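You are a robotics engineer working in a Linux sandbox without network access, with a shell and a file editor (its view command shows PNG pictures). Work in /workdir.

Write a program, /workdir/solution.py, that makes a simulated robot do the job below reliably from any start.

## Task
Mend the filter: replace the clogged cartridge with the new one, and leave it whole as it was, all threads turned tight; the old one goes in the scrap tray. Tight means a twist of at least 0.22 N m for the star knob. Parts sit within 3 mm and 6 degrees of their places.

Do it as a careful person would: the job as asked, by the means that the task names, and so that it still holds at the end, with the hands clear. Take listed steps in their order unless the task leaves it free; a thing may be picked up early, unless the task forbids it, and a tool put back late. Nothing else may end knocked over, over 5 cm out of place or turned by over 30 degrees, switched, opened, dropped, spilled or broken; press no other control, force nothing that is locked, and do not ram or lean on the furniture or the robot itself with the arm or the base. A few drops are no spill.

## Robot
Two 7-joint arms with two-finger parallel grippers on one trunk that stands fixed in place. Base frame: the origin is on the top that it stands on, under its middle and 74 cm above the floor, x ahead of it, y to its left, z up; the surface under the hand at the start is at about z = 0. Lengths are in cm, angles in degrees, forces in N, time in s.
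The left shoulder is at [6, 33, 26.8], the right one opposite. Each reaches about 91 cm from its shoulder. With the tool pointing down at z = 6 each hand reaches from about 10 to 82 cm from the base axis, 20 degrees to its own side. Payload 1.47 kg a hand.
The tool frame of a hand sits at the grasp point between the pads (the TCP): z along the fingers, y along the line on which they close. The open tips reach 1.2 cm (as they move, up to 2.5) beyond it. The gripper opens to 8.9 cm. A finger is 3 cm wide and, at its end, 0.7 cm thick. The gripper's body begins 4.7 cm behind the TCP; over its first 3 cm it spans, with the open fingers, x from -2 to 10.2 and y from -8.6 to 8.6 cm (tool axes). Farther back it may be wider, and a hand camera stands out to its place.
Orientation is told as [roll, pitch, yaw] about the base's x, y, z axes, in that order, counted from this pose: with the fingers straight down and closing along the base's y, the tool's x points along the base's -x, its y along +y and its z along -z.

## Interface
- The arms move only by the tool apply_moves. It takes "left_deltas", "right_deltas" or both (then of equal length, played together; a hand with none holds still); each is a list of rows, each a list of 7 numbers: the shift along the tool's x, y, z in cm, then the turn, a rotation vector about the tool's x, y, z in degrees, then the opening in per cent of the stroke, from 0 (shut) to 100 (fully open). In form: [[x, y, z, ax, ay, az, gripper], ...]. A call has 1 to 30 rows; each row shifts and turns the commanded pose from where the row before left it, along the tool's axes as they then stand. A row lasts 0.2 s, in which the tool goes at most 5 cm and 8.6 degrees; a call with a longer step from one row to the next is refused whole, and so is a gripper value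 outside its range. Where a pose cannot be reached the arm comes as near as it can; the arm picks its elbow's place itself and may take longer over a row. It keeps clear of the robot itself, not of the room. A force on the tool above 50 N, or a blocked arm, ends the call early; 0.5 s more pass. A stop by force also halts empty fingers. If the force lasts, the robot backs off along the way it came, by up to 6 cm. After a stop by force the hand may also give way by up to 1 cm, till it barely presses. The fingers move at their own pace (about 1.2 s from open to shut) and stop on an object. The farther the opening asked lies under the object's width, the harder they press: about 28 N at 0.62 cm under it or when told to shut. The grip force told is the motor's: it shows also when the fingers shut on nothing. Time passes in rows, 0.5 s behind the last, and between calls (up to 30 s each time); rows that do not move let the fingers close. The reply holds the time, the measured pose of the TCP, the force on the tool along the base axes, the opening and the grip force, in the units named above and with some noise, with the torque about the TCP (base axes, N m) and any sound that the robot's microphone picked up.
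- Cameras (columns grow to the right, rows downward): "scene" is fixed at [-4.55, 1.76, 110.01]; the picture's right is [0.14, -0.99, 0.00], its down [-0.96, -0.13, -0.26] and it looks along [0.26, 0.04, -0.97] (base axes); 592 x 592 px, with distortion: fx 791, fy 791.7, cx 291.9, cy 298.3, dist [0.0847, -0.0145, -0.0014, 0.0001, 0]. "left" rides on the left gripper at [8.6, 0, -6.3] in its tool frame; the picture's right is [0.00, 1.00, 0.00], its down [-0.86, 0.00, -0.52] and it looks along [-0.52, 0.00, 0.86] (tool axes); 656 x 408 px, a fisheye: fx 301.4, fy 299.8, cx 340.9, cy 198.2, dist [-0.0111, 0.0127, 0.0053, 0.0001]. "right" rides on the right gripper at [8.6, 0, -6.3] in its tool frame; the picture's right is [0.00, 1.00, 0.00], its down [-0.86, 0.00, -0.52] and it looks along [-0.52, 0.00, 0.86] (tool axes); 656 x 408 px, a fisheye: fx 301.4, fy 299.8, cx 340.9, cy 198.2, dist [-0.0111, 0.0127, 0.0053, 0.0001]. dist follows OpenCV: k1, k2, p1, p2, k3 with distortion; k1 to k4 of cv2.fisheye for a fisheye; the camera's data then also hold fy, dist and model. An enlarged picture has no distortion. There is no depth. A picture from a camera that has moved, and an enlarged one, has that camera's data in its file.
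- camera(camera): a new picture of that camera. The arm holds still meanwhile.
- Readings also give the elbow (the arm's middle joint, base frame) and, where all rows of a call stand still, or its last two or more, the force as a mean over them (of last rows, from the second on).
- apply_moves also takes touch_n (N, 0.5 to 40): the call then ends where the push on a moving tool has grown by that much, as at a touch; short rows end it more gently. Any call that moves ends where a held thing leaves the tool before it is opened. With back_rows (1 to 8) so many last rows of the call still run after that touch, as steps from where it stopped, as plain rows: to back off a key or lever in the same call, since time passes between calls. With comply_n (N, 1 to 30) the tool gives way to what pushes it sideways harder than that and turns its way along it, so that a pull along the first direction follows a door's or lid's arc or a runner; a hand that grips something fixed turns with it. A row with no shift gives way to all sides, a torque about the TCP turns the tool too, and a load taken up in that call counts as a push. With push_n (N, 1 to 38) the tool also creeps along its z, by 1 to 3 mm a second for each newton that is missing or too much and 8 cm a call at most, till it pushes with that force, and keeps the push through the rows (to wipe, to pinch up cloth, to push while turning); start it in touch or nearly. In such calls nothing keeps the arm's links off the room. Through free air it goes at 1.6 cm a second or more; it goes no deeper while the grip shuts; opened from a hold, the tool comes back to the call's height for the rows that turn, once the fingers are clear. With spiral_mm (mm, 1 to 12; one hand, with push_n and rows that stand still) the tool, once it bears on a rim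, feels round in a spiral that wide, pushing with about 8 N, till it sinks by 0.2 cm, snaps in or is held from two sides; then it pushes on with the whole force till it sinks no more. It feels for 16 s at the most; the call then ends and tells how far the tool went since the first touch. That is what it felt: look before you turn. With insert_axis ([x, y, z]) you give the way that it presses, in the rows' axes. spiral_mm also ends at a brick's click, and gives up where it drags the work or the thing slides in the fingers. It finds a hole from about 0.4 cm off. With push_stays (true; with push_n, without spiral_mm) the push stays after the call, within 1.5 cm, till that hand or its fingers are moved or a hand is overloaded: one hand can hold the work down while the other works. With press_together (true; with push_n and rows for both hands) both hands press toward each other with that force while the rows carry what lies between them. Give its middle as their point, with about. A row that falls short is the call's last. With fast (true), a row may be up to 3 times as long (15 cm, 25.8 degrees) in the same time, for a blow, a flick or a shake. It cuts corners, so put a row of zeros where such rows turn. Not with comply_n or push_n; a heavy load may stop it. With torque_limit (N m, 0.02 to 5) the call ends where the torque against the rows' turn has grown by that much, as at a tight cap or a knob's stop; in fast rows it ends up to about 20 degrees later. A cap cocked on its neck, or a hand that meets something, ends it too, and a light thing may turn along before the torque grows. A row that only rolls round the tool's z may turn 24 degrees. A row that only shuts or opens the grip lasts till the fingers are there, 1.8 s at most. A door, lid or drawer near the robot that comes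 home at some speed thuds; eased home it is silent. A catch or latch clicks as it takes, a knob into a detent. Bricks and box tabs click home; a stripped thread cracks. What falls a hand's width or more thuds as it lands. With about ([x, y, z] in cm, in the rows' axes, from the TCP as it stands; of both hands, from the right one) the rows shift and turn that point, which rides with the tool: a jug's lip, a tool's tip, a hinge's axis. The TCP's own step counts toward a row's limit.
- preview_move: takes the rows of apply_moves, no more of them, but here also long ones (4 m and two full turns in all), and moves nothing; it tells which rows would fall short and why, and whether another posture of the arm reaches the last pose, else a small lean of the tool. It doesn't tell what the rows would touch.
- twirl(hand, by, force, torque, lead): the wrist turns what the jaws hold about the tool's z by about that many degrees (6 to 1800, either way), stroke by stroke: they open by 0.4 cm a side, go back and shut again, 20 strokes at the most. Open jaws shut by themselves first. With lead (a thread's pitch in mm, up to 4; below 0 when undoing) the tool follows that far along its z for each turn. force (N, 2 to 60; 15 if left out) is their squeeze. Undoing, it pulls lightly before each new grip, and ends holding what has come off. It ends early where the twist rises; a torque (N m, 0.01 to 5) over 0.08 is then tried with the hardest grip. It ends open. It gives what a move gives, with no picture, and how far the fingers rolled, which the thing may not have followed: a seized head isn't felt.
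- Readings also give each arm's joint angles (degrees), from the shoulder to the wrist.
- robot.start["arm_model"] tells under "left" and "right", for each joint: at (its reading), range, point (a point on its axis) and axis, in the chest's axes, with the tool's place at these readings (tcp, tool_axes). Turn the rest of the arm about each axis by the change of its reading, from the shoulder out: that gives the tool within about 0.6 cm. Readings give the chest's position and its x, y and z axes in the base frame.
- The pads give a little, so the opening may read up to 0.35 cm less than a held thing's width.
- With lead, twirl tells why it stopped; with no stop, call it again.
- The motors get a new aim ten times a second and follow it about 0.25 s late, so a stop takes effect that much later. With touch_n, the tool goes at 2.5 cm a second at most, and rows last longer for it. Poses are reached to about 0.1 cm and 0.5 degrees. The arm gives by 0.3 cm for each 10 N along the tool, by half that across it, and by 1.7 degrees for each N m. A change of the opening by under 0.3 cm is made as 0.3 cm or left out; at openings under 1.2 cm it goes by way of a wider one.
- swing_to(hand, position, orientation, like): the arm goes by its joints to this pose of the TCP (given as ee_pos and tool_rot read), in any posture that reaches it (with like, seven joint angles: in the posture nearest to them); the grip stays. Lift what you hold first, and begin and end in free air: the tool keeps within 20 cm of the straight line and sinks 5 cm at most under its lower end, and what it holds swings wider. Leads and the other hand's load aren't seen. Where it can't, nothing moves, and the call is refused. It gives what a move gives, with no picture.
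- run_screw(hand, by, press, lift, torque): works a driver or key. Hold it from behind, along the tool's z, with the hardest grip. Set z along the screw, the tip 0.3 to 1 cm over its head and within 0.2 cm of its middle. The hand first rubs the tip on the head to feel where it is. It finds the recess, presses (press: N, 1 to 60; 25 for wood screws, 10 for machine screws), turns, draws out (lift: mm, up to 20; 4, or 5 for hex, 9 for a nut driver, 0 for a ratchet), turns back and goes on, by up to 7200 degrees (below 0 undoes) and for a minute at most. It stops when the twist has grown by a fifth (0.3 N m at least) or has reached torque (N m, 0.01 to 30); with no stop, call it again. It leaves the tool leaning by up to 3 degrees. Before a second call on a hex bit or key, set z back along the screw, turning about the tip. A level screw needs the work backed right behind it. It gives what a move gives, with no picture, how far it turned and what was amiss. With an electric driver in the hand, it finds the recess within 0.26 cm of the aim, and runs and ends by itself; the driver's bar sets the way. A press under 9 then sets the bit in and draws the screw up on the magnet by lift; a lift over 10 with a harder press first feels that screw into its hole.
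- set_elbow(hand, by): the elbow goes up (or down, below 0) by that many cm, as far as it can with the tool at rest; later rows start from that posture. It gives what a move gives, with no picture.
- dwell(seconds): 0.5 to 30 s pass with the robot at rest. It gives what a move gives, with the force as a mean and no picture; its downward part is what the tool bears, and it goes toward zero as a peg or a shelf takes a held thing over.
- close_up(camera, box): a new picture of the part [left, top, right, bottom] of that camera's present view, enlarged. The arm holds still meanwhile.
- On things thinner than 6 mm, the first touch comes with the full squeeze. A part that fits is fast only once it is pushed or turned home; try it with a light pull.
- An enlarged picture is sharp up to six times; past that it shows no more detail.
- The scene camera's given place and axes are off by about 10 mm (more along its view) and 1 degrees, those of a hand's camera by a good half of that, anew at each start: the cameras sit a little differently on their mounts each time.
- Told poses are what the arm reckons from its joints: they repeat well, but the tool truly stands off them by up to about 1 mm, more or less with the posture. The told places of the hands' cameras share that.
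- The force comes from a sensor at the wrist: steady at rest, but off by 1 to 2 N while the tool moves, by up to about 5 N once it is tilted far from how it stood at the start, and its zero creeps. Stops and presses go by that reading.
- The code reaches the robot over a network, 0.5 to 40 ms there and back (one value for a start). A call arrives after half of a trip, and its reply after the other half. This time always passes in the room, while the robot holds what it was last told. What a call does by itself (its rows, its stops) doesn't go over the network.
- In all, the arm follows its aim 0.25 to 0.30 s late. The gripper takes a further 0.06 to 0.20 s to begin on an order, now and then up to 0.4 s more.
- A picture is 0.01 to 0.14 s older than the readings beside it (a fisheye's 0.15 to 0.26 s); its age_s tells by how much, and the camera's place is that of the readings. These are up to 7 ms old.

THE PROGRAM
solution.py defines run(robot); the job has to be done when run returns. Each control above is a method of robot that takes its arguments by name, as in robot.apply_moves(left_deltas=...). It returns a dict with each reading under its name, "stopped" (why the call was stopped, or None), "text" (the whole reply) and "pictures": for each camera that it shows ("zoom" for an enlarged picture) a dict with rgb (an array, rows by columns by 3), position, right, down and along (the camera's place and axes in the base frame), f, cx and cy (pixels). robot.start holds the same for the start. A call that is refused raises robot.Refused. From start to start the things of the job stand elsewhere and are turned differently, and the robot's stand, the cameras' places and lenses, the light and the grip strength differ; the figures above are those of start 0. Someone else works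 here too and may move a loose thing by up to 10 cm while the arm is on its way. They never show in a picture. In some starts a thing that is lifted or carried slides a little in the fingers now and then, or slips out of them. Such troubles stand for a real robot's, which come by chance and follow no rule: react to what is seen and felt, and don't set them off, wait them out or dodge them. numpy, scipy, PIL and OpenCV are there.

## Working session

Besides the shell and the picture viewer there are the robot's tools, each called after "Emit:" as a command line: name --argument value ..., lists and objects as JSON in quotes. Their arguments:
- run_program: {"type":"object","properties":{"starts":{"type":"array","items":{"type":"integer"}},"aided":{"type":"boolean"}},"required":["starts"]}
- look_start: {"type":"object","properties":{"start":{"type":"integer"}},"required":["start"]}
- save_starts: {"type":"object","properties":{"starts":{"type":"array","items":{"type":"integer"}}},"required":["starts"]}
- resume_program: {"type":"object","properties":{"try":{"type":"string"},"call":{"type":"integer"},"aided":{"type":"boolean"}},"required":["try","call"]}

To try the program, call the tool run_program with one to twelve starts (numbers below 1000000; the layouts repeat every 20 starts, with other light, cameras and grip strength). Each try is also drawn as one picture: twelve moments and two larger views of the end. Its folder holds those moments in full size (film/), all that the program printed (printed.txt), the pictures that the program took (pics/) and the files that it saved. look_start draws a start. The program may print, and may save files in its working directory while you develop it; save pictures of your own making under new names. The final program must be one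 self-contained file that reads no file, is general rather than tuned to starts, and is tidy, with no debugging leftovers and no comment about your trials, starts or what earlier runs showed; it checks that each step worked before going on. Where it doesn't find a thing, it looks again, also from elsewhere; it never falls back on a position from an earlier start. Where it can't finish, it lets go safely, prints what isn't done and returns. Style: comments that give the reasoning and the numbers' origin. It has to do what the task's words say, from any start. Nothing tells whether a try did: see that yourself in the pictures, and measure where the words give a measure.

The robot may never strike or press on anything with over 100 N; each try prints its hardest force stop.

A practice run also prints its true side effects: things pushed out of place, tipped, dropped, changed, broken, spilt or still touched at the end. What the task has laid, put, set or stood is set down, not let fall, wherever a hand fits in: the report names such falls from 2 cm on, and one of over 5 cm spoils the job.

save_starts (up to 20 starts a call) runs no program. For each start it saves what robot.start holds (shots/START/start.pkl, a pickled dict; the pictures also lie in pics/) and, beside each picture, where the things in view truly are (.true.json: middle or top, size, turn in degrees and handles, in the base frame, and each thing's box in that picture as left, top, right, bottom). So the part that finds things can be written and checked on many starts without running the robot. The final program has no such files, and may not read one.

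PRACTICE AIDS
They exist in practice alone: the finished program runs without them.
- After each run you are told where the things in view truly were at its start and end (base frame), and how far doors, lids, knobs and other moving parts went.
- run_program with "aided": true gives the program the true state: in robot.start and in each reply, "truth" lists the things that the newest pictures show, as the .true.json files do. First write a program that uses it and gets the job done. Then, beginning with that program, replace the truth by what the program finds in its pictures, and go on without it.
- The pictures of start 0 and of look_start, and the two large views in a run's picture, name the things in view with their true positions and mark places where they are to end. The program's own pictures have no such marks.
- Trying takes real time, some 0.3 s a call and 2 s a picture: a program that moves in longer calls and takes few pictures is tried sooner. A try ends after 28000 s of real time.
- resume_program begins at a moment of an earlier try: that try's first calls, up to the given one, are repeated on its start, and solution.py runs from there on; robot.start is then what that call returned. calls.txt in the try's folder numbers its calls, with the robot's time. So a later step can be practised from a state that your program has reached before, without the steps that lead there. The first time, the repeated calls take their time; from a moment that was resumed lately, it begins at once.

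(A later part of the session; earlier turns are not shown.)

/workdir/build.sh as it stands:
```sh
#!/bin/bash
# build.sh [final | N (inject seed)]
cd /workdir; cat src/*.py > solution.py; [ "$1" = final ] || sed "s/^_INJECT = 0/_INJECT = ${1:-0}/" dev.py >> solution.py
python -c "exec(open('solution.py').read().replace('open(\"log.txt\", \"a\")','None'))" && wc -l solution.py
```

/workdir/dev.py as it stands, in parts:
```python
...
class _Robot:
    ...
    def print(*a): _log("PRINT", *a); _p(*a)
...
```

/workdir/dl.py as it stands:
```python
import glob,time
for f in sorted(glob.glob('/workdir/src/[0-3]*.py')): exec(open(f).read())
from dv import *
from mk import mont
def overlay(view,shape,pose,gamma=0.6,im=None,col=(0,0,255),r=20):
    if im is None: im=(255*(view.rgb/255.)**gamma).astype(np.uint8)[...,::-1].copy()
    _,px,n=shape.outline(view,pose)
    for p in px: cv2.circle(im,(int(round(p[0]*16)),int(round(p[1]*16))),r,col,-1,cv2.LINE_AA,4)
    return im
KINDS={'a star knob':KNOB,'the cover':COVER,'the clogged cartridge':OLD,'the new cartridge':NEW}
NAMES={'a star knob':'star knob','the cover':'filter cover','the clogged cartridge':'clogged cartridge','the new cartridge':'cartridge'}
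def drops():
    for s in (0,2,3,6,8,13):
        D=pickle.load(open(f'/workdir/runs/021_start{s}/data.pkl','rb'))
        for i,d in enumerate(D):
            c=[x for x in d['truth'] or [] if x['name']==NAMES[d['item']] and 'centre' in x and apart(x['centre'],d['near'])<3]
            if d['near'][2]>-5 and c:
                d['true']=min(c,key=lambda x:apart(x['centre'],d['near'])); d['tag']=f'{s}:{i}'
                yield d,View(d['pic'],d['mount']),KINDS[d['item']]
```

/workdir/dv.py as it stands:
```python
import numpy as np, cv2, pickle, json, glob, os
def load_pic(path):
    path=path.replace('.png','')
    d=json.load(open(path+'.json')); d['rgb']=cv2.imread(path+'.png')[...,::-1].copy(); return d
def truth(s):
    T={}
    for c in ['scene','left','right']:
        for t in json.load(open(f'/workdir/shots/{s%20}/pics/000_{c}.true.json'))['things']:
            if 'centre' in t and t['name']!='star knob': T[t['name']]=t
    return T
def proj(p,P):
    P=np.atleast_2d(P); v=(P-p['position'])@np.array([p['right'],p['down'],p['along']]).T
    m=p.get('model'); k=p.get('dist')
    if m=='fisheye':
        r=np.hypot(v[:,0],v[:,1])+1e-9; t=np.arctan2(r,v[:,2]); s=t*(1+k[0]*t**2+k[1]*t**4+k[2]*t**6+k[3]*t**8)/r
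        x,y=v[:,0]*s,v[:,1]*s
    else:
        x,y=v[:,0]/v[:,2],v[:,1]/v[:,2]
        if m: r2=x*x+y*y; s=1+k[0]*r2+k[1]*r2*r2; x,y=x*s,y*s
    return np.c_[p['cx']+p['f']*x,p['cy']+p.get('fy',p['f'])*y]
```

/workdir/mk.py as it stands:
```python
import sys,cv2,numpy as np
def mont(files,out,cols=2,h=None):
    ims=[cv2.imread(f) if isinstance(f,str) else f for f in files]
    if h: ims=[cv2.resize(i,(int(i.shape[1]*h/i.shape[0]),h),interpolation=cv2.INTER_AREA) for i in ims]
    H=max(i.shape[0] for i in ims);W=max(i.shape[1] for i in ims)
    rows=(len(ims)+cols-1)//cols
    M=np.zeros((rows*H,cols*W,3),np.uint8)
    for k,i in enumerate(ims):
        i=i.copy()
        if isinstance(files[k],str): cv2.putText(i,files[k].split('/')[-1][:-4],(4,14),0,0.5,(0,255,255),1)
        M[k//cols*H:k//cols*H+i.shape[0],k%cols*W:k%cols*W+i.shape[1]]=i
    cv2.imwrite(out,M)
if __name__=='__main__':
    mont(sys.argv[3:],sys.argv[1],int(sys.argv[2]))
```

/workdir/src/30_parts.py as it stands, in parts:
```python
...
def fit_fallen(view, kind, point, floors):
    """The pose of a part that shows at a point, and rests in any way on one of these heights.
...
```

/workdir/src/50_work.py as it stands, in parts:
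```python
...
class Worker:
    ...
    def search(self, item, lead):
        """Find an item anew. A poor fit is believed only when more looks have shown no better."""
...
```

```bash
cd /workdir; ./ev 035; cat mkres.py r1.py pc.py; ls runs/035_start17 | head -30
```

```text
== 035_start1 1891.7 #767 p136 END cpu 62.25080657
 455.4 #163 p38  INJECT the first knob
 459.1 #165 p39  set_down -> False 
 460.9 #166 p39  STOP apply_moves stopped in row 5 (right hand): the held thing left the tool; the commanded pose is now the measured one
 463.2 #168 p39  search(first, [52.88, -19.11, 11.7])
 739.2 #235 p49  INJECT the second knob
 742.4 #235 p49  SOUND heard: thud
 744.8 #237 p49  search(second, [44.35, -15.79, 23.08])
1007.7 #416 p76  INJECT the cover
1013.1 #416 p76  !! fd Slipped 
1015.4 #418 p76  search(cover, [32.98, -0.04, 14.73])
1162.7 #532 p96  INJECT the new cartridge
1179.4 #541 p98  well_held() -> False 
1207.8 #564 p103  fit_load -> False 
1218.2 #571 p104  search(new, [61.09, -28.0, 3.2])
== 035_start14 2398.1 #1029 p178 END cpu 137.6322291
 425.2 #143 p31  INJECT the first knob
 428.2 #143 p31  SOUND heard: thud, thud
 428.2 #143 p31  !! fd Slipped 
 430.7 #145 p31  search(first, [33.93, 29.99, 21.05])
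 551.0 #223 p45  STOP apply_moves stopped in row 29 (left hand): the held thing left the tool; the commanded pose is now the measured one
 551.0 #223 p45  !! fd Slipped 
 553.3 #225 p45  search(first, [33.81, 27.98, 9.43])
 677.6 #300 p57  SOUND heard: thud
 680.8 #303 p57  search(first, [57.71, 30.23, 27.95])
1126.0 #484 p84  INJECT the second knob
1132.0 #486 p85  set_down -> False 
1202.4 #532 p94  STOP apply_moves stopped in row 19 (left hand): the held thing left the tool; the commanded pose is now the measured one
1202.4 #532 p94  !! fd Slipped 
1204.8 #534 p94  search(cover, [47.88, 32.0, 13.9])
== 035_start15 4054.5 #1723 p588 END cpu 1494.1201417
 415.5 #136 p29  INJECT the first knob
 422.2 #136 p29  SOUND heard: thud, thud, thud, thud
 424.7 #138 p29  search(first, [33.24, 19.15, 23.04])
 632.1 #229 p59  INJECT the new cartridge
 635.2 #229 p59  SOUND heard: thud
 637.7 #231 p59  search(new, [18.7, 15.98, 23.0])
 874.1 #369 p89  search(first, [21.94, 15.34, 4.7])
1246.7 #541 p145  search(first, [37.93, 25.74, 4.11])
1402.9 #607 p171  nudge(first)
1440.2 #619 p171  search(first, [29.54, 16.23, 2.87])
1828.9 #779 p230  search(first, [34.68, 9.18, 13.88])
2230.7 #939 p293  search(first, [29.96, 37.92, 3.53])
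2381.8 #1004 p317  search(first, [28.98, 17.66, 4.76])
2881.5 #1208 p392  search(first, [50.4, -12.09, 4.75])
== 035_start16 2006.8 #761 p137 END cpu 121.447087498
 452.6 #150 p32  INJECT the first knob
 457.1 #152 p33  set_down -> False 
 700.9 #197 p39  INJECT the second knob
 705.9 #197 p39  SOUND heard: thud
 708.4 #199 p39  search(second, [32.49, 2.72, 23.2])
 777.8 #234 p47  check_load() -> False held P[-0.27, 0.01, 1.38] tilt 14.5 spin 176 lean 165.5 gap 1.89
 799.3 #248 p50  check_load() -> False held P[-0.27, -0.04, 1.45] tilt 14.2 spin 176 lean 165.8 gap 1.89
1103.0 #456 p83  INJECT the new cartridge
1108.0 #456 p83  SOUND heard: thud
1110.7 #458 p83  search(new, [29.41, 3.82, 22.99])
1269.8 #549 p105  INJECT the cover
1275.8 #549 p105  SOUND heard: thud
1278.2 #551 p105  search(cover, [29.12, 4.97, 25.72])
1371.5 #599 p114  fit_load -> False 
== 035_start17 4386.3 #1830 p536 END cpu 1361.429259865
 872.8 #310 p58  INJECT the new cartridge
 881.2 #312 p58  search(new, [26.28, 9.35, 22.93])
 980.8 #375 p68  STOP apply_moves stopped in row 7 (right hand): the held thing left the tool; the commanded pose is now the measured one
 980.8 #375 p68  !! pick Slipped 
 983.1 #377 p68  search(cover, [44.11, -46.04, 13.63])
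1041.6 #417 p74  INJECT the cover
1043.9 #417 p74  !! fd Slipped 
1046.3 #419 p74  search(cover, [24.02, -3.09, 21.21])
1168.6 #475 p86  well_held() -> False 
1198.7 #499 p91  fit_load -> False 
1287.4 #558 p100  INJECT the second knob
1292.5 #560 p100  search(second, [45.91, -32.04, 13.46])
1338.7 #588 p103  STOP apply_moves stopped in row 7 (right hand): the held thing left the tool; the commanded pose is now the measured one
1338.7 #588 p103  !! pick Slipped 
== 035_start19 1574.3 #534 p94  END cpu 39.930689386
 856.6 #312 p60  INJECT the new cartridge
 947.6 #364 p69  INJECT the cover
1012.5 #404 p76  INJECT the second knob
1016.9 #404 p76  !! fd Slipped 
1019.3 #406 p76  search(second, [29.08, -4.2, 17.76])
"""mkres.py RUN CALL body.py -> solution.py for a resume: rebuilds the Mender's state."""
import sys,glob,re,base64,pickle,zlib,os
for f in sorted(glob.glob('/workdir/src/*.py')): exec(open(f).read())
from dv import *
run_,call,body=sys.argv[1],int(sys.argv[2]),sys.argv[3]
S=[f for f in glob.glob(f'runs/{run_}/state_*.pkl') if int(f.split('_')[-1][:-4])<=call]
if S: st=pickle.load(open(max(S,key=lambda f:int(f.split('_')[-1][:-4])),'rb'))
else:
    L=open(f'runs/{run_}/log.txt').read().split('\n'); st={'mount':{},'bodies':{},'items':[None]*5,'hand':None}
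    pics=sorted(glob.glob(f'runs/{run_}/pics/*.png')); b=Bench()
    for l in L:
        m=re.search(r'p(\d+) +calibrate -> None P\[(.*?)\] tilt 0.0 spin (\S+) \[(.*)\]',l)
        if m:
            side=[p for p in pics[int(m[1]):] if 'zoom' not in p][0].split('_')[-1][:-4]
            st['mount'][side]=np.array(m[4].split(),float); st['bodies'][side]=(eval(m[2]),turned(UP*float(m[3])))
        m=re.search(r'spot_tray.*True (\[.*\])',l)
        if m: st['tray']=np.array(eval(m[1]))
    for p in [p for p in pics[4:40] if 'zoom' not in p][:9]: b.survey(View(load_pic(p),st['mount'][p.split('_')[-1][:-4]]))
    st['bare'],st['red']=b.bare,b.red
blob=base64.b64encode(zlib.compress(pickle.dumps(st))).decode()
src=''.join(open(f).read() for f in sorted(glob.glob('src/*.py')))+open('dev.py').read()
src+=f'''
import base64,zlib
def _run(robot):
    st=_pk.loads(zlib.decompress(base64.b64decode("{blob}")))
    _S["n"]={call}
    lens=_pk.loads(zlib.decompress(base64.b64decode(_LENS)))
    robot.start=dict(robot.start); robot.start["pictures"]={{s:lens[s][0] for s in lens}}
    if "arm_model" not in robot.start: robot.start["arm_model"]=_pk.loads(zlib.decompress(base64.b64decode(_ARM)))
    robot.start["pictures"]["scene"]={{"position":[_S["n"]]}}; m=Mender(robot); H={{h.side:h for h in m.hands}}
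    for s,h in H.items():
        h.lens,h.lens_tool=lens[s]
        h.lens["rgb"]=np.zeros((408,656,3),np.uint8)
        if s in st["mount"]: h.mount=st["mount"][s]
        if s in st["bodies"]: m.body=m.bodies[h]=Pose(*st["bodies"][s])
    m.bench.bare,m.bench.red,m.tray=st["bare"],st["red"],st["tray"]
    for it,p in zip(m.items,st["items"]): it.pose=p and Pose(*p)
    m.hand=H.get(st["hand"])
    body(m,H,robot)
'''
lens={}
s0=pickle.load(open(f'shots/{int(run_.split("start")[1])%20}/start.pkl','rb'))
if 'lens' in st: lens=st['lens']
else:
    class R: start=s0
    for s in('left','right'):
        h=Hand(R,s); lens[s]=({k:v for k,v in h.lens.items() if k!='rgb'},h.lens_tool)
src+='_ARM="'+base64.b64encode(zlib.compress(pickle.dumps(st.get('arm',s0['arm_model'])))).decode()+'"\n'
src+='_LENS="'+base64.b64encode(zlib.compress(pickle.dumps(lens))).decode()+'"\n'+open(body).read()
open('solution.py','w').write(src)
def body(m,H,robot):
    k=m.knobs[1]; m.search(k,np.array([31.,20.5,23])); m.nudge(k); m.bring(k,m.set_aside,m.body.foot); m.stand_back()
"""pc.py RUN call call ... -> v/a.png"""
from dl import *
import re,sys
def pic(run,call):
    P=sorted(glob.glob(f'runs/{run}/pics/*.png'))
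    for l in open(f'runs/{run}/log.txt'):
        m=re.search(rf'#(\d+) +p(\d+)',l)
        if m and int(m[1])>=call: return P[int(m[2])]
if __name__=='__main__':
    L=[]
    for a in sys.argv[1:]:
        if 'start' in a: run=a; continue
        im=(255*(cv2.imread(pic(run,int(a)))/255.)**0.7).astype(np.uint8); cv2.putText(im,a,(6,30),0,1,(0,255,255),2); L.append(im)
    mont(L,'v/a.png',4,320)
calls.txt
film
film.png
log.txt
pics
printed.txt
solution.py
state_1031.pkl
state_114.pkl
state_1176.pkl
state_1297.pkl
state_1470.pkl
state_155.pkl
state_1603.pkl
state_1741.pkl
state_199.pkl
state_241.pkl
state_286.pkl
state_308.pkl
state_312.pkl
state_318.pkl
state_337.pkl
state_358.pkl
state_377.pkl
state_383.pkl
state_404.pkl
state_419.pkl
state_425.pkl
state_442.pkl
state_499.pkl
```

```bash
cd /workdir; grep -E "^ *(63[0-9]|64[0-9]|650)\b" runs/035_start17/calls.txt | cut -c1-330; cat runs/035_start17/printed.txt; python pc.py 035_start17 617 627 632 638 648 575 605 652
```

```text
630 1409.9 s apply_moves
631 1410.9 s dwell
632 1411.0 s close_up
633 1412.6 s apply_moves
634 1413.6 s apply_moves
635 1414.6 s apply_moves
636 1418.4 s apply_moves
637 1419.4 s dwell
638 1419.4 s close_up
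639 1422.7 s apply_moves
640 1425.1 s apply_moves
641 1426.0 s set_elbow
642 1427.0 s dwell
643 1427.0 s camera
644 1428.0 s apply_moves
645 1428.9 s set_elbow
646 1430.4 s apply_moves
647 1431.4 s dwell
648 1431.5 s close_up
649 1432.7 s apply_moves
650 1436.6 s apply_moves
Stopped: the second knob cannot be gripped. Not done: screw the second knob on; screw the first knob on; turn both knobs tight.
```

View /workdir/v/a.png

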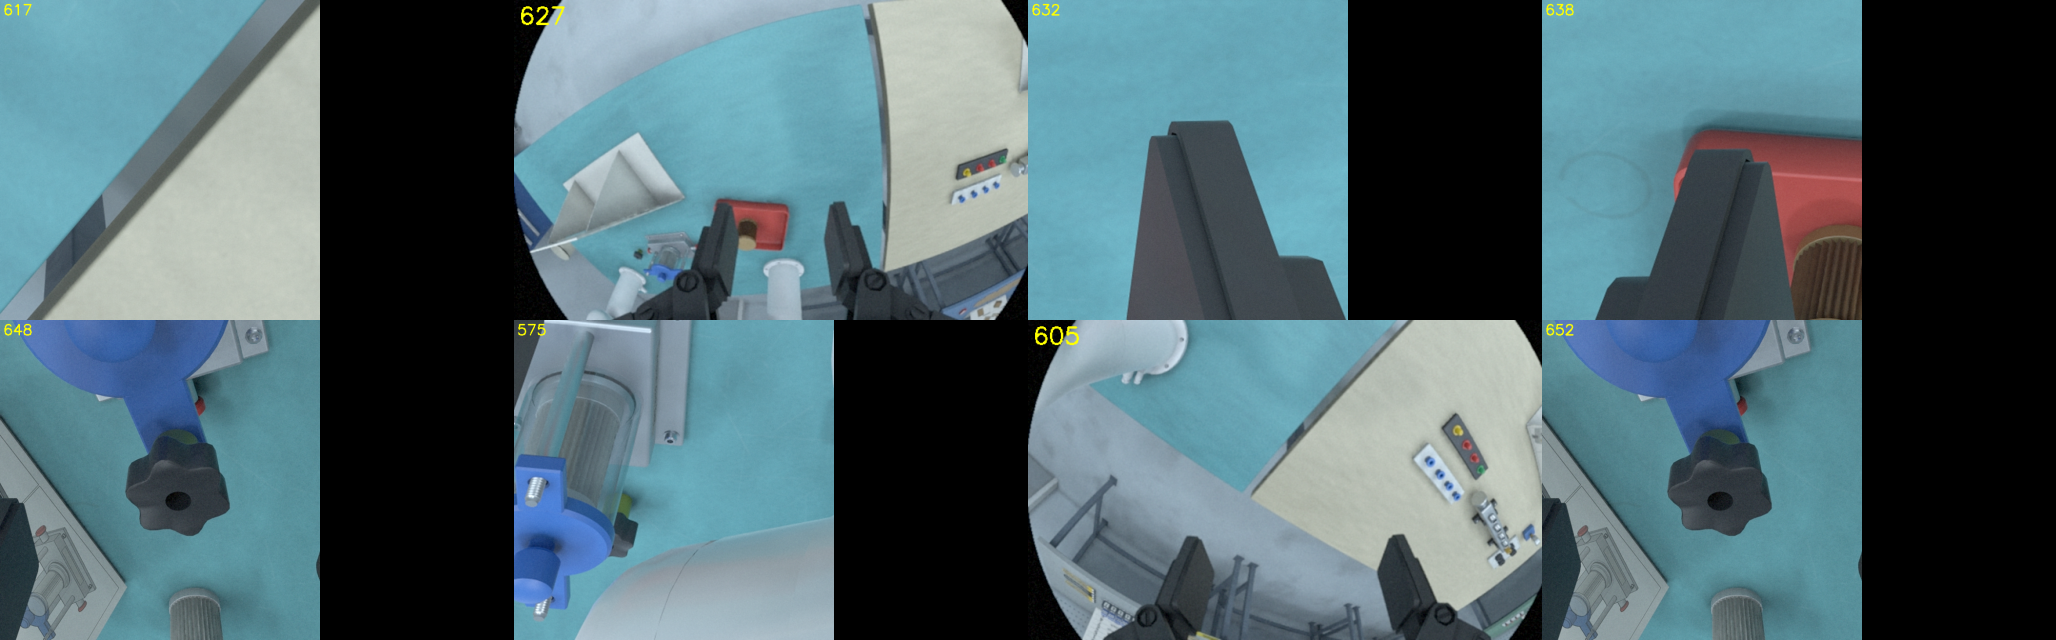

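```bash
cd /workdir; ls runs/035_start17/pics | grep png | wc -l; ls runs/035_start17/pics | grep png | sed -n '1,6p;95,125p' | tr '\n' ' '; ls runs/035_start17/pics | grep png | tail -3; grep -E "#(617|627|632|638|648) " runs/035_start17/log.txt | cut -c1-100
```

```text
537
000_left.png 000_right.png 000_scene.png 004_scene.png 010_right.png 012_zoom.png 1195_right.png 1197_zoom.png 1199_zoom.png 1201_zoom.png 1206_right.png 1208_zoom.png 1211_zoom.png 1213_zoom.png 1217_right.png 1219_zoom.png 1221_zoom.png 1223_zoom.png 1227_right.png 1229_zoom.png 1238_zoom.png 1243_right.png 1245_zoom.png 1247_zoom.png 1249_zoom.png 124_zoom.png 1253_right.png 1255_zoom.png 1257_zoom.png 1259_zoom.png 1263_right.png 1265_zoom.png 1267_zoom.png 1269_zoom.png 1274_right.png 1276_zoom.png 1278_zoom.png 993_zoom.png
995_zoom.png
998_right.png
1386.6 #617 p107     fit_held() -> (P[45.44, -39.77, 5.94] tilt 179.7 spin 143, 0.77) 
1386.6 #617 p107    check_load() -> True held P[-0.47, -0.04, 1.68] tilt 25.2 spin 0 lean 154.8 gap 
1386.6 #617 p107    free_spot((right), ()) -> S([59.0, -53.0, 0.0] yaw 159 tilt 90 most 65) 
1400.4 #627 p109     fit_held() -> (P[57.6, -52.55, 21.82] tilt 88.0 spin -20, 0.69) 
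1400.4 #627 p109    check_load() -> True held P[-0.48, 0.04, 1.68] tilt 27.3 spin -0 lean 152.7 gap 
1410.9 #632 p110      fit_held() -> (P[57.47, -52.47, 4.76] tilt 92.1 spin -21, 0.66) 
1410.9 #632 p110     check_load() -> True held P[-0.41, 0.04, 1.61] tilt 25.3 spin -0 lean 154.7 gap
1410.9 #632 p110     lower(S([59.0, -53.0, 0.0] yaw 159 tilt 90 most 65), 2.00)
1419.4 #638 p111       fit_held() -> (P[57.69, -52.62, 3.1] tilt 86.8 spin -21, 0.69) 
1419.4 #638 p111      check_load() -> True held P[-0.49, 0.04, 1.73] tilt 28.1 spin 1 lean 151.9 gap
1419.4 #638 p111     lower -> 1.51 
1419.4 #638 p111    set_down -> False 
1419.4 #638 p111    free_spot((right), ([59.0, -53.0, 0.0])) -> S([60.0, -45.0, 0.0] yaw 167 tilt 90
1431.4 #648 p113     fit_held() -> (P[58.4, -44.66, 21.96] tilt 93.8 spin -12, 0.72) 
1431.4 #648 p113    check_load() -> True held P[-0.32, 0.01, 1.56] tilt 24.3 spin 1 lean 155.7 gap 1
```

```bash
cd /workdir; cat > pc.py <<'E'
"""pc.py RUN call call ... -> v/a.png"""
from dl import *
import re,sys,os
def pic(run,call):
    P=glob.glob(f'runs/{run}/pics/*.png')
    return min(P,key=lambda p:abs(int(os.path.basename(p).split('_')[0])-call))
if __name__=='__main__':
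    L=[]
    for a in sys.argv[1:]:
        if 'start' in a: run=a; continue
        im=(255*(cv2.imread(pic(run,int(a)))/255.)**0.7).astype(np.uint8); cv2.putText(im,a,(6,30),0,1,(0,255,255),2); L.append(im)
    mont(L,'v/a.png',4,300)
E
python pc.py 035_start17 617 627 632 638 648 575 622 643
```

```text
(no output)
```

View /workdir/v/a.png

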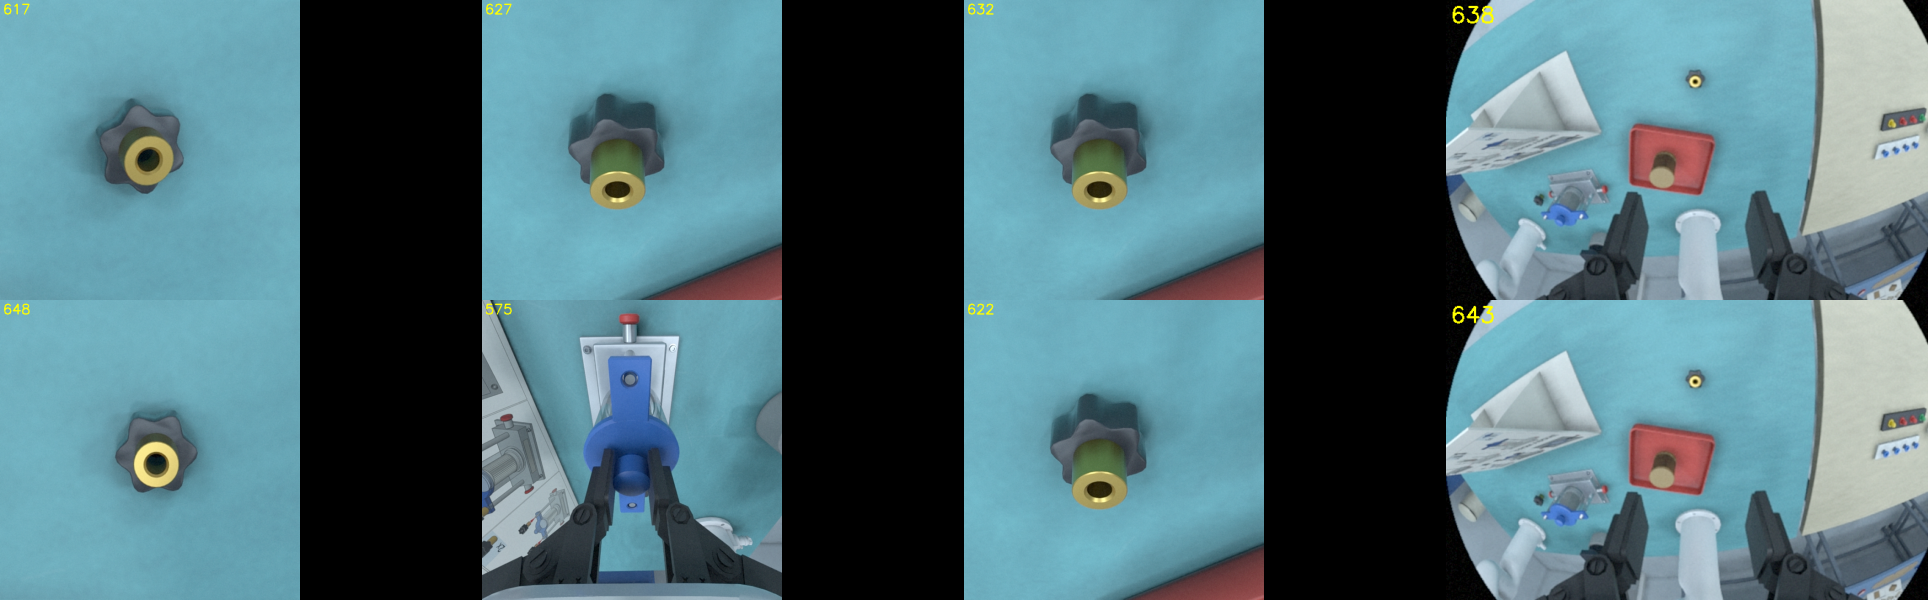

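```bash
cd /workdir; cat > pc.py <<'E'
"""pc.py RUN call call ... -> v/a.png"""
from dl import *
import re,sys,os
def pic(run,call):
    P=sorted(glob.glob(f'runs/{run}/pics/*.png'),key=lambda p:(int(os.path.basename(p).split('_')[0]),p))
    for l in open(f'runs/{run}/log.txt'):
        m=re.search(rf'#(\d+) +p(\d+)',l)
        if m and int(m[1])>=call: return P[int(m[2])]
if __name__=='__main__':
    L=[]
    for a in sys.argv[1:]:
        if 'start' in a: run=a; continue
        im=(255*(cv2.imread(pic(run,int(a)))/255.)**0.7).astype(np.uint8); cv2.putText(im,a,(6,30),0,1,(0,255,255),2); L.append(im)
    mont(L,'v/a.png',4,300)
E
python pc.py 035_start17 617 627 632 638 648
```

```text
(no output)
```

View /workdir/v/a.png

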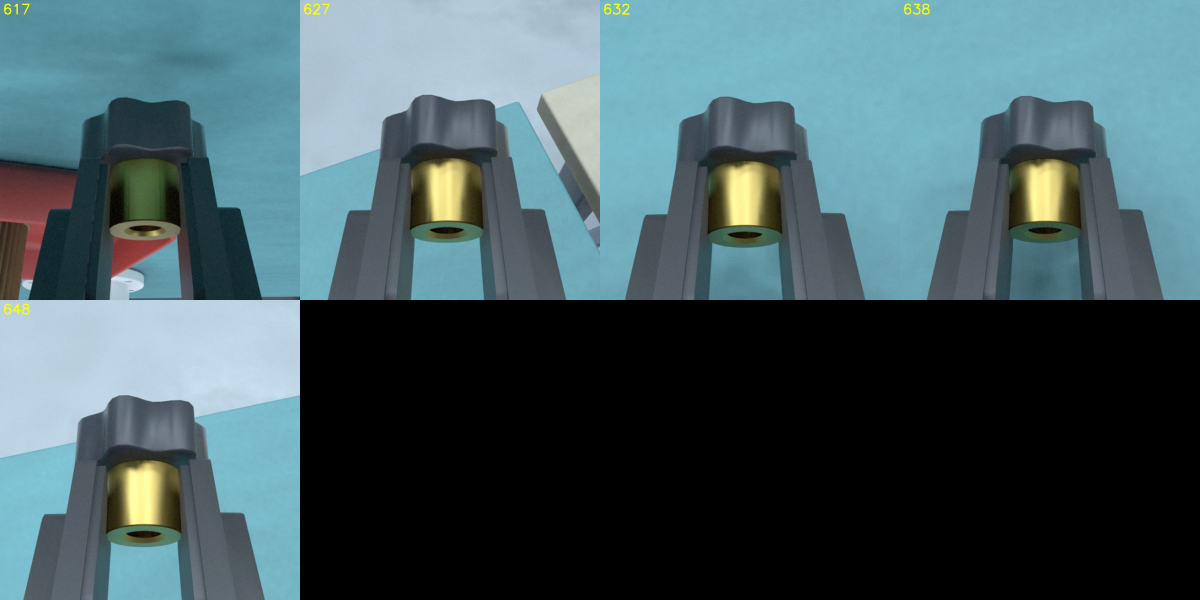

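```bash
cd /workdir; for f in runs/0{2,3}*_start*/log.txt runs/*resum*/log.txt; do [ -f $f ] && grep -A6 -E "lower\(S.*most 65" $f | grep -E "lower\(|feel_down|STOP|check_load" | sed 's/  */ /g' | cut -c1-150 | sed "s|^|$(basename $(dirname $f)) |"; done 2>/dev/null | sed 's/ p[0-9]* / /; s/; the comm.*//' | head -90
```

```text
026_start0  789.0 #258 lower(S([54.0, 55.0, 0.0] yaw -155 tilt 90 most 65), 2.00)
026_start0  796.3 #263 feel_down(1.53, 0.20) -> True [52.59, 54.38, 2.68] gap 3.39 rolled 
026_start0  797.3 #265 check_load() -> True held P[-0.33, -0.03, 0.37] tilt 35.9 spin 0 lean 144.1 gap 3.39
026_start0  852.4 #306 lower(S([54.0, 55.0, 0.0] yaw -155 tilt 0 most 65), 2.00)
026_start0  857.1 #308 feel_down(2.55, 0.20) -> True [53.45, 54.72, 3.15] gap 3.28 rolled 
026_start0  858.1 #310 check_load() -> True held P[-2.61, -0.04, 1.84] tilt 112.3 spin 0 lean 67.7 gap 3.28
026_start0 1448.8 #585 lower(S([58.0, 35.0, 0.0] yaw -178 tilt 0 most 65), 2.00)
026_start0 1453.7 #587 feel_down(2.33, 0.20) -> True [56.74, 34.89, 2.85] gap 3.36 rolled 
026_start0 1454.7 #589 check_load() -> True held P[-2.1, -0.07, 2.5] tilt 115.5 spin -0 lean 64.5 gap 3.36
026_start3  469.7 #171 lower(S([59.0, -26.0, 0.0] yaw -172 tilt 0 most 65), 2.00)
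026_start3  477.2 #176 feel_down(2.41, 0.20) -> True [58.54, -26.04, 3.08] gap 3.31 rolled 
026_start3  478.3 #178 check_load() -> True held P[-2.57, 0.0, 1.76] tilt 113.5 spin 0 lean 66.5 gap 3.31
030_start7  500.3 #185 lower(S([55.0, 62.0, 0.0] yaw -149 tilt 90 most 65), 2.00)
030_start7  504.4 #187 feel_down(1.18, 0.20) -> True [53.76, 61.16, 2.36] gap 3.35 rolled 
030_start7  505.4 #189 check_load() -> True held P[-0.03, -0.05, -0.02] tilt 25.2 spin -1 lean 154.8 gap 3.35
030_start7  559.6 #224 lower(S([58.0, 56.0, 0.0] yaw -156 tilt 0 most 65), 2.00)
030_start7  567.0 #229 feel_down(2.64, 0.20) -> True [56.95, 55.49, 3.19] gap 3.33 rolled 
030_start7  568.0 #231 check_load() -> True held P[-2.42, -0.06, 2.09] tilt 104.5 spin 0 lean 75.5 gap 3.33
030_start9  804.7 #256 lower(S([52.0, 59.0, 0.0] yaw -151 tilt 90 most 65), 2.00)
030_start9  808.6 #258 feel_down(1.07, 0.20) -> True [50.26, 58.04, 2.43] gap 3.37 rolled 
030_start9  809.6 #260 check_load() -> True held P[0.22, -0.03, 0.4] tilt 23.6 spin 3 lean 156.5 gap 3.37
030_start9  930.9 #342 lower(S([52.0, 59.0, 0.0] yaw -151 tilt 0 most 65), 2.00)
030_start9  938.3 #347 feel_down(2.57, 0.20) -> True [51.52, 58.72, 3.05] gap 3.23 rolled 
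030_start9  939.3 #349 check_load() -> True held P[-2.57, -0.01, 1.84] tilt 113.7 spin 0 lean 66.3 gap 3.23
031_start10  629.4 #274 lower(S([59.0, 32.0, 0.0] yaw 179 tilt 0 most 65), 2.00)
031_start10  633.9 #276 feel_down(2.50, 0.20) -> True [58.51, 32.03, 3.09] gap 3.25 rolled 
031_start10  634.9 #278 check_load() -> True held P[-2.63, 0.05, 1.78] tilt 113.5 spin 0 lean 66.5 gap 3.25
031_start6  807.3 #246 lower(S([58.0, -40.0, 0.0] yaw 172 tilt 90 most 65), 2.00)
031_start6  814.8 #251 feel_down(1.49, 0.20) -> True [55.21, -39.52, 2.36] gap 1.87 rolled 
031_start6  815.8 #253 check_load() -> True held P[0.15, 0.1, 1.5] tilt 28.2 spin -0 lean 151.8 gap 1.87
031_start6  874.1 #292 lower(S([58.0, -32.0, 0.0] yaw -179 tilt 0 most 65), 2.00)
031_start6  881.6 #297 feel_down(2.50, 0.20) -> True [57.09, -31.93, 3.05] gap 3.31 rolled 
031_start6  882.6 #299 check_load() -> True held P[-2.36, 0.08, 1.82] tilt 104.4 spin 0 lean 75.6 gap 3.31
031_start7  501.9 #192 lower(S([47.0, 72.0, 0.0] yaw -136 tilt 90 most 65), 2.00)
031_start7  509.6 #197 feel_down(1.56, 0.20) -> True [44.58, 69.6, 2.39] gap 1.88 rolled 
031_start7  510.6 #199 check_load() -> True held P[0.54, -0.02, 1.91] tilt 23.6 spin -3 lean 156.4 gap 1.88
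031_start7  573.0 #241 lower(S([58.0, 56.0, 0.0] yaw -156 tilt 0 most 65), 2.00)
031_start7  577.7 #243 feel_down(2.60, 0.20) -> True [57.19, 55.54, 3.13] gap 3.27 rolled 
031_start7  578.8 #245 check_load() -> True held P[-2.44, -0.03, 1.88] tilt 104.4 spin -0 lean 75.6 gap 3.27
031_start7 1127.7 #449 lower(S([47.0, 72.0, 0.0] yaw -136 tilt 90 most 65), 2.00)
031_start7 1129.3 #450 STOP apply_moves stopped in row 3 (left hand): the arm was blocked (hand on something outside)
031_start7 1130.3 #451 STOP apply_moves stopped in row 3 (left hand): the arm was blocked (hand on something outside)
031_start7 1131.3 #452 STOP apply_moves stopped in row 3 (left hand): the arm was blocked (hand on something outside)
031_start7 1132.4 #453 STOP apply_moves stopped in row 3 (left hand): the arm was blocked (hand on something outside)
031_start7 1133.7 #454 STOP apply_moves stopped in row 4 (left hand): the arm was blocked (hand on something outside)
031_start7 1133.7 #454 feel_down(2.05, 0.20) -> True [45.94, 71.42, 7.09] gap 1.88 rolled 
031_start7 1174.5 #480 lower(S([40.0, 72.0, 0.0] yaw -131 tilt 90 most 65), 2.00)
031_start7 1179.6 #482 feel_down(2.03, 0.20) -> True [38.28, 70.0, 2.54] gap 1.88 rolled 
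031_start7 1180.6 #484 check_load() -> True held P[0.13, -0.04, 1.26] tilt 13.9 spin 20 lean 166.1 gap 1.88
031_start7 1239.6 #522 lower(S([47.0, 72.0, 0.0] yaw -136 tilt 0 most 65), 2.00)
031_start7 1247.2 #527 feel_down(2.33, 0.20) -> True [46.06, 71.06, 2.84] gap 3.27 rolled 
031_start7 1248.2 #529 check_load() -> True held P[-2.11, -0.03, 2.61] tilt 116.1 spin -0 lean 63.9 gap 3.27
031_start8  806.7 #275 lower(S([53.0, 57.0, 0.0] yaw -153 tilt 90 most 65), 2.00)
031_start8  813.9 #280 feel_down(1.36, 0.20) -> True [50.5, 55.8, 2.42] gap 1.89 rolled 
031_start8  814.9 #282 check_load() -> True held P[0.29, 0.03, 1.35] tilt 24.3 spin 1 lean 155.7 gap 1.89
031_start8  875.4 #323 lower(S([53.0, 57.0, 0.0] yaw -153 tilt 0 most 65), 2.00)
031_start8  880.1 #325 feel_down(2.58, 0.20) -> True [52.08, 56.58, 3.14] gap 3.27 rolled 
031_start8  881.1 #327 check_load() -> True held P[-2.39, 0.02, 1.98] tilt 104.3 spin 0 lean 75.7 gap 3.27
032_start12  514.8 #187 lower(S([58.0, 42.0, 0.0] yaw -170 tilt 90 most 65), 2.00)
032_start12  519.4 #189 feel_down(2.03, 0.20) -> True [55.39, 41.55, 2.51] gap 1.89 rolled 
032_start12  520.4 #191 check_load() -> True held P[-0.33, -0.01, 1.52] tilt 25.0 spin 1 lean 155.0 gap 1.89
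032_start12  588.8 #236 lower(S([59.0, 35.0, 0.0] yaw -178 tilt 0 most 65), 2.00)
032_start12  596.4 #241 feel_down(2.80, 0.20) -> True [57.84, 34.99, 3.35] gap 3.36 rolled 
032_start12  597.4 #243 check_load() -> True held P[-2.57, -0.02, 2.61] tilt 114.6 spin 0 lean 65.4 gap 3.36
032_start13  509.4 #182 lower(S([57.0, 46.0, 0.0] yaw -166 tilt 90 most 65), 2.00)
032_start13  514.5 #184 feel_down(2.33, 0.20) -> True [54.12, 45.11, 2.87] gap 1.89 rolled 
032_start13  515.5 #186 check_load() -> True held P[-0.5, -0.11, 1.84] tilt 26.7 spin 2 lean 153.4 gap 1.89
032_start13  582.9 #228 lower(S([57.0, 46.0, 0.0] yaw -166 tilt 0 most 65), 2.00)
032_start13  590.7 #233 feel_down(2.91, 0.20) -> True [55.77, 45.56, 3.53] gap 3.28 rolled 
032_start13  591.7 #235 check_load() -> True held P[-2.61, -0.1, 2.74] tilt 114.6 spin -0 lean 65.4 gap 3.28
032_start7  551.8 #210 lower(S([55.0, 62.0, 0.0] yaw -149 tilt 90 most 65), 2.00)
032_start7  556.6 #212 feel_down(2.01, 0.20) -> True [52.59, 60.48, 2.44] gap 1.88 rolled 
032_start7  557.6 #214 check_load() -> True held P[-0.2, -0.04, 1.64] tilt 24.7 spin -1 lean 155.3 gap 1.88
032_start7  617.7 #251 lower(S([58.0, 56.0, 0.0] yaw -156 tilt 0 most 65), 2.00)
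032_start7  622.7 #253 feel_down(3.02, 0.20) -> True [56.63, 55.39, 3.57] gap 3.27 rolled 
032_start7  623.7 #255 check_load() -> True held P[-2.56, -0.05, 2.38] tilt 97.7 spin -0 lean 82.3 gap 3.27
032_start7  926.8 #333 lower(S([47.0, 72.0, 0.0] yaw -136 tilt 90 most 65), 2.00)
032_start7  934.7 #338 feel_down(1.97, 0.20) -> True [44.96, 69.93, 2.5] gap 1.88 rolled 
032_start7  935.7 #340 check_load() -> True held P[-0.14, -0.07, 1.63] tilt 22.6 spin -0 lean 157.4 gap 1.88
032_start7  999.5 #382 lower(S([47.0, 72.0, 0.0] yaw -136 tilt 0 most 65), 2.00)
032_start7 1007.2 #387 feel_down(2.93, 0.20) -> True [46.32, 71.34, 3.51] gap 3.27 rolled 
032_start7 1008.2 #389 check_load() -> True held P[-2.79, -0.04, 2.03] tilt 104.4 spin -0 lean 75.6 gap 3.27
032_start8  581.6 #237 lower(S([53.0, 57.0, 0.0] yaw -153 tilt 65 most 65), 2.00)
032_start8  588.3 #241 feel_down(2.47, 0.20) -> True [53.29, 57.21, 3.12] gap 3.33 rolled 
032_start8  589.3 #243 check_load() -> True held P[-2.78, 0.01, 0.59] tilt 75.0 spin -0 lean 105.0 gap 3.33
032_start8  646.9 #281 lower(S([53.0, 57.0, 0.0] yaw -153 tilt 0 most 65), 2.00)
032_start8  653.4 #285 feel_down(2.57, 0.20) -> True [52.54, 56.72, 3.12] gap 3.24 rolled 
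032_start8  654.4 #287 check_load() -> True held P[-2.69, 0.02, 1.86] tilt 113.3 spin 0 lean 66.7 gap 3.24
032_start8  940.8 #351 lower(S([48.0, 64.0, 0.0] yaw -144 tilt 0 most 65), 2.00)
032_start8  946.4 #354 feel_down(2.38, 0.20) -> True [47.63, 63.72, 2.98] gap 3.36 rolled 
```

```bash
cd /workdir; cat > sc.py <<'E'
import re,glob,numpy as np,collections,sys
R=collections.defaultdict(list)
for f in sorted(glob.glob('runs/03[1-9]_start*/log.txt')+glob.glob('runs/0[4-9]*_start*/log.txt')):
    cur=None
    for l in open(f):
        m=re.search(r'search\((\w+),',l)
        if m: cur={'first':'knob','second':'knob'}.get(m[1],m[1])
        m=re.search(r'#(\d+) .*fit_fallen.*-> \(P.*, (\d\.\d+)\) TRUE (\w+).* off (\[.*\])',l)
        if m and cur:
            ok=np.linalg.norm(eval(m[4]))<1 and m[3][:3] in {'knob':'sta','new':'new fil car','clogged':'clo','cover':'cov bow fil'}[cur]
            R[cur,ok].append(float(m[2]))
for k in sorted(R):
    v=np.sort(R[k]); print(k,len(v),v[:14] if k[1] else v[-24:])
E
python sc.py
```

```text
('clogged', True) 5 [0.7  0.72 0.72 0.73 0.83]
('cover', True) 9 [0.65 0.67 0.68 0.68 0.72 0.75 0.76 0.78 0.78]
('knob', np.False_) 895 [0.66 0.66 0.66 0.66 0.66 0.66 0.66 0.66 0.66 0.67 0.67 0.67 0.67 0.68
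 0.68 0.68 0.68 0.68 0.68 0.69 0.7  0.71 0.74 0.81]
('knob', True) 101 [0.54 0.58 0.58 0.59 0.6  0.6  0.61 0.61 0.61 0.62 0.62 0.7  0.71 0.72]
('new', np.False_) 92 [0.51 0.51 0.52 0.52 0.53 0.58 0.58 0.59 0.69 0.74 0.74 0.74 0.74 0.76
 0.78 0.79 0.79 0.79 0.8  0.81 0.82 0.83 0.85 0.91]
('new', True) 12 [0.56 0.58 0.68 0.68 0.72 0.72 0.8  0.89 0.9  0.91 0.96 0.97]
```

```bash
cd /workdir; ./rc 035_start14 1,200p 150 | grep -v " fl " | head -80
```

```text
sed: -e expression #1, char 7: extra characters after command
```

```bash
cd /workdir; grep -h "fit_fallen" runs/03[1-9]_start*/log.txt | grep -oE "TRUE [a-z ]{6}" | sort | uniq -c; for f in runs/03[1-9]_start*/log.txt; do grep "fit_fallen" $f | python3 -c "
import sys,re,numpy as np
for l in sys.stdin:
    m=re.search(r'#(\d+) .*fit_fallen.*-> \(P(.*), (\d\.\d+)\) TRUE (star).* off (\[.*\]) tilt (\S+)',l)
    if m:
        d=np.linalg.norm(eval(m[5]))
        if d<1 and float(m[3])<0.7 or d>=1 and float(m[3])>0.685: print('$(basename $(dirname $f))',m[1],m[2],m[3],m[5],m[6])
"; done; ./rc 035_start14 1,200 150 | grep -v " fl " | head -70
```

```text
    343 TRUE cartri
    246 TRUE clogge
     45 TRUE filter
    128 TRUE leafle
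     58 TRUE scrap 
    290 TRUE star k
      4 TRUE white 
031_start8 481 [24.32, 7.76, 1.33] tilt 15.1 spin 5 0.79 [-12.46, -0.17, 2.92] 0
031_start8 502 [23.33, 7.73, 1.08] tilt 18.7 spin 46 0.82 [-12.93, -0.16, 2.61] 0
031_start8 521 [24.51, 6.22, 7.1] tilt 175.4 spin 8 0.79 [-12.54, -0.67, 2.41] 0
031_start8 568 [24.51, 6.3, 7.16] tilt 175.9 spin -4 0.85 [-12.53, -0.62, 2.47] 0
031_start8 593 [23.14, 8.32, 1.82] tilt 26.0 spin -57 0.69 [-12.98, 0.05, 3.2] 0
031_start8 618 [24.29, 7.83, 1.21] tilt 15.4 spin 4 0.78 [-12.47, -0.11, 2.8] 0
031_start8 636 [24.27, 6.72, 0.75] tilt 5.2 spin 3 0.79 [-12.48, -0.63, 2.44] 0
032_start13 316 [33.77, 24.53, 1.7] tilt 90.2 spin 5 0.61 [0.06, 0.16, 0.09] 90
032_start13 382 [33.75, 24.53, 1.63] tilt 90.5 spin 5 0.61 [0.04, 0.17, 0.01] 90
032_start13 454 [33.77, 24.57, 1.99] tilt 90.3 spin 5 0.61 [0.06, 0.21, 0.38] 90
032_start13 495 [36.68, 24.77, 2.51] tilt 92.6 spin 178 0.60 [-0.02, 0.31, 0.84] 90
032_start13 535 [34.15, 24.96, 2.37] tilt 90.3 spin 5 0.81 [0.44, 0.59, 0.76] 90
032_start13 574 [36.59, 25.49, 2.14] tilt 89.0 spin -172 0.59 [-0.1, 0.79, 0.57] 90
032_start13 586 [34.0, 24.5, 1.32] tilt 83.1 spin 6 0.54 [0.28, 0.15, -0.1] 90
032_start13 706 [34.07, 24.5, 0.9] tilt 82.4 spin 8 0.58 [0.34, 0.19, -0.5] 90
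033_start13 361 [33.75, 24.58, 1.87] tilt 90.3 spin 5 0.60 [0.05, 0.22, 0.26] 90
033_start13 427 [33.76, 24.55, 1.71] tilt 90.4 spin 5 0.62 [0.06, 0.18, 0.1] 90
033_start13 515 [33.73, 24.54, 1.65] tilt 90.4 spin 5 0.62 [0.03, 0.17, 0.04] 90
033_start13 641 [34.01, 24.13, 1.37] tilt 83.2 spin 6 0.58 [0.29, -0.21, -0.05] 90
033_start13 693 [50.18, 20.15, -0.56] tilt 96.8 spin -81 0.69 [15.21, -5.82, -2.34] 90
035_start16 470 [28.45, 2.76, 1.2] tilt 16.0 spin 38 0.91 [-9.97, -11.9, 2.78] 0
035_start16 482 [28.33, 1.42, 1.51] tilt 18.1 spin 149 0.83 [-10.11, -11.76, 3.05] 0
#134 free ([34.0, 30.0, 0.0] yaw 174 tilt 0 most 30) 
#143 INJECT the first knob
#143 SOUND heard: thud, thud
#145 search(first, [33.93, 29.99, 21.05])
#151 ff[0] -> (P[22.96, 25.75, 1.55] tilt 173.6 spin 27, 0.58) TRUE cartri off [0.29, 0.26, -3.14] tilt 0
#153 ff[0] -> (P[29.08, 56.57, 0.95] tilt 64.7 spin -58, 0.88) TRUE star k off [-0.21, -0.18, 0.09] tilt 65
#153 cg G(left h2.8 turn 180 lean 0) 
#170 close True 
#172 free ([58.0, 41.0, 0.0] yaw -171 tilt 0 most 65) 
#196 set_down -> True 
#196 set_aside -> False 
#196 cg G(left h2.8 turn 180 lean 0) 
#214 close True 
#214 free ([34.0, 28.0, 0.0] yaw -170 tilt 0 most 30) 
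#223 STOP apply_moves stopped in row 29 (left hand): the held thing left the tool
#225 search(first, [33.81, 27.98, 9.43])
#231 ff[0] -> (P[22.08, 24.83, -2.15] tilt 19.0 spin -21, 0.54) TRUE cartri off [0.07, -0.72, -3.93] tilt 0
#233 ff[0] -> (P[42.82, 29.12, 3.18] tilt 179.6 spin -10, 0.94) TRUE star k off [-0.18, -0.07, 0.18] tilt 180
#233 cg G(left h0.6 turn 180 lean -25) 
#250 close True 
#252 free ([59.0, 30.0, 0.0] yaw 177 tilt 90 most 65) 
#275 set_down -> True 
#275 set_aside -> False 
#275 cg G(left h2.8 turn 180 lean -25) 
#296 close True 
#298 free ([59.0, 30.0, 0.0] yaw 177 tilt 0 most 65) 
#300 SOUND heard: thud
#303 search(first, [57.71, 30.23, 27.95])
#310 ff[0] -> (P[54.73, 31.2, 2.93] tilt 178.9 spin 4, 0.84) TRUE star k off [-0.2, -0.09, -0.07] tilt 180
#310 cg G(left h0.6 turn 240 lean -25) 
#327 close True 
#329 free ([59.0, 30.0, 0.0] yaw 177 tilt 90 most 65) 
#355 set_down -> True 
#355 set_aside -> False 
#355 cg G(left h2.8 turn 180 lean -25) 
#377 close True 
#379 free ([59.0, 30.0, 0.0] yaw 177 tilt 0 most 65) 
#407 set_down -> True 
#407 set_aside -> False 
#407 cg G(left h2.8 turn 180 lean 0) 
#429 close True 
#429 free ([34.0, 28.0, 0.0] yaw -170 tilt 0 most 30) 
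#454 set_down -> True 
#454 set_aside -> True 
#466 free ([45.0, 32.0, 0.0] yaw 179 tilt 0 most 30) 
#484 INJECT the second knob
#486 set_down -> False 
#486 free ([32.0, 39.0, 0.0] yaw -167 tilt 0 most 30) 
#508 set_down -> True 
#508 set_aside -> True 
#508 cg G(left h10.8 turn 0 lean 0) 
#523 close True 
#523 free ([48.0, 32.0, 0.0] yaw 179 tilt 0 most 30) 
#532 STOP apply_moves stopped in row 19 (left hand): the held thing left the tool
#534 search(cover, [47.88, 32.0, 13.9])
#540 ff[0] -> (P[47.96, 31.85, -0.07] tilt 0.6 spin -1, 0.75) TRUE filter off [-0.2, -0.11, -0.12] tilt 0
#540 cg G(left h10.8 turn 0 lean 0) 
#559 close True 
#559 free ([48.0, 32.0, 0.0] yaw 179 tilt 0 most 30) 
#579 set_down -> True 
#579 set_aside -> True 
#579 cg G(right h5.5 turn 240 lean 0) 
#603 close True 
#605 INJECT the clogged cartridge
#605 SOUND heard: thud
#607 search(clogged, [27.57, -18.42, 22.96])
#614 ff[0] -> (P[12.75, -8.51, 2.43] tilt 89.2 spin 38, 0.73) TRUE clogge off [0.08, 0.05, -0.03] tilt 90
#614 cg G(right h5.5 turn 0 lean 0) 
#634 close True 
#635 STOP apply_moves stopped in row 8 (right hand): the held thing left the tool
```

```bash
cd /workdir; ./build.sh
```

```text
1827 solution.py
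```

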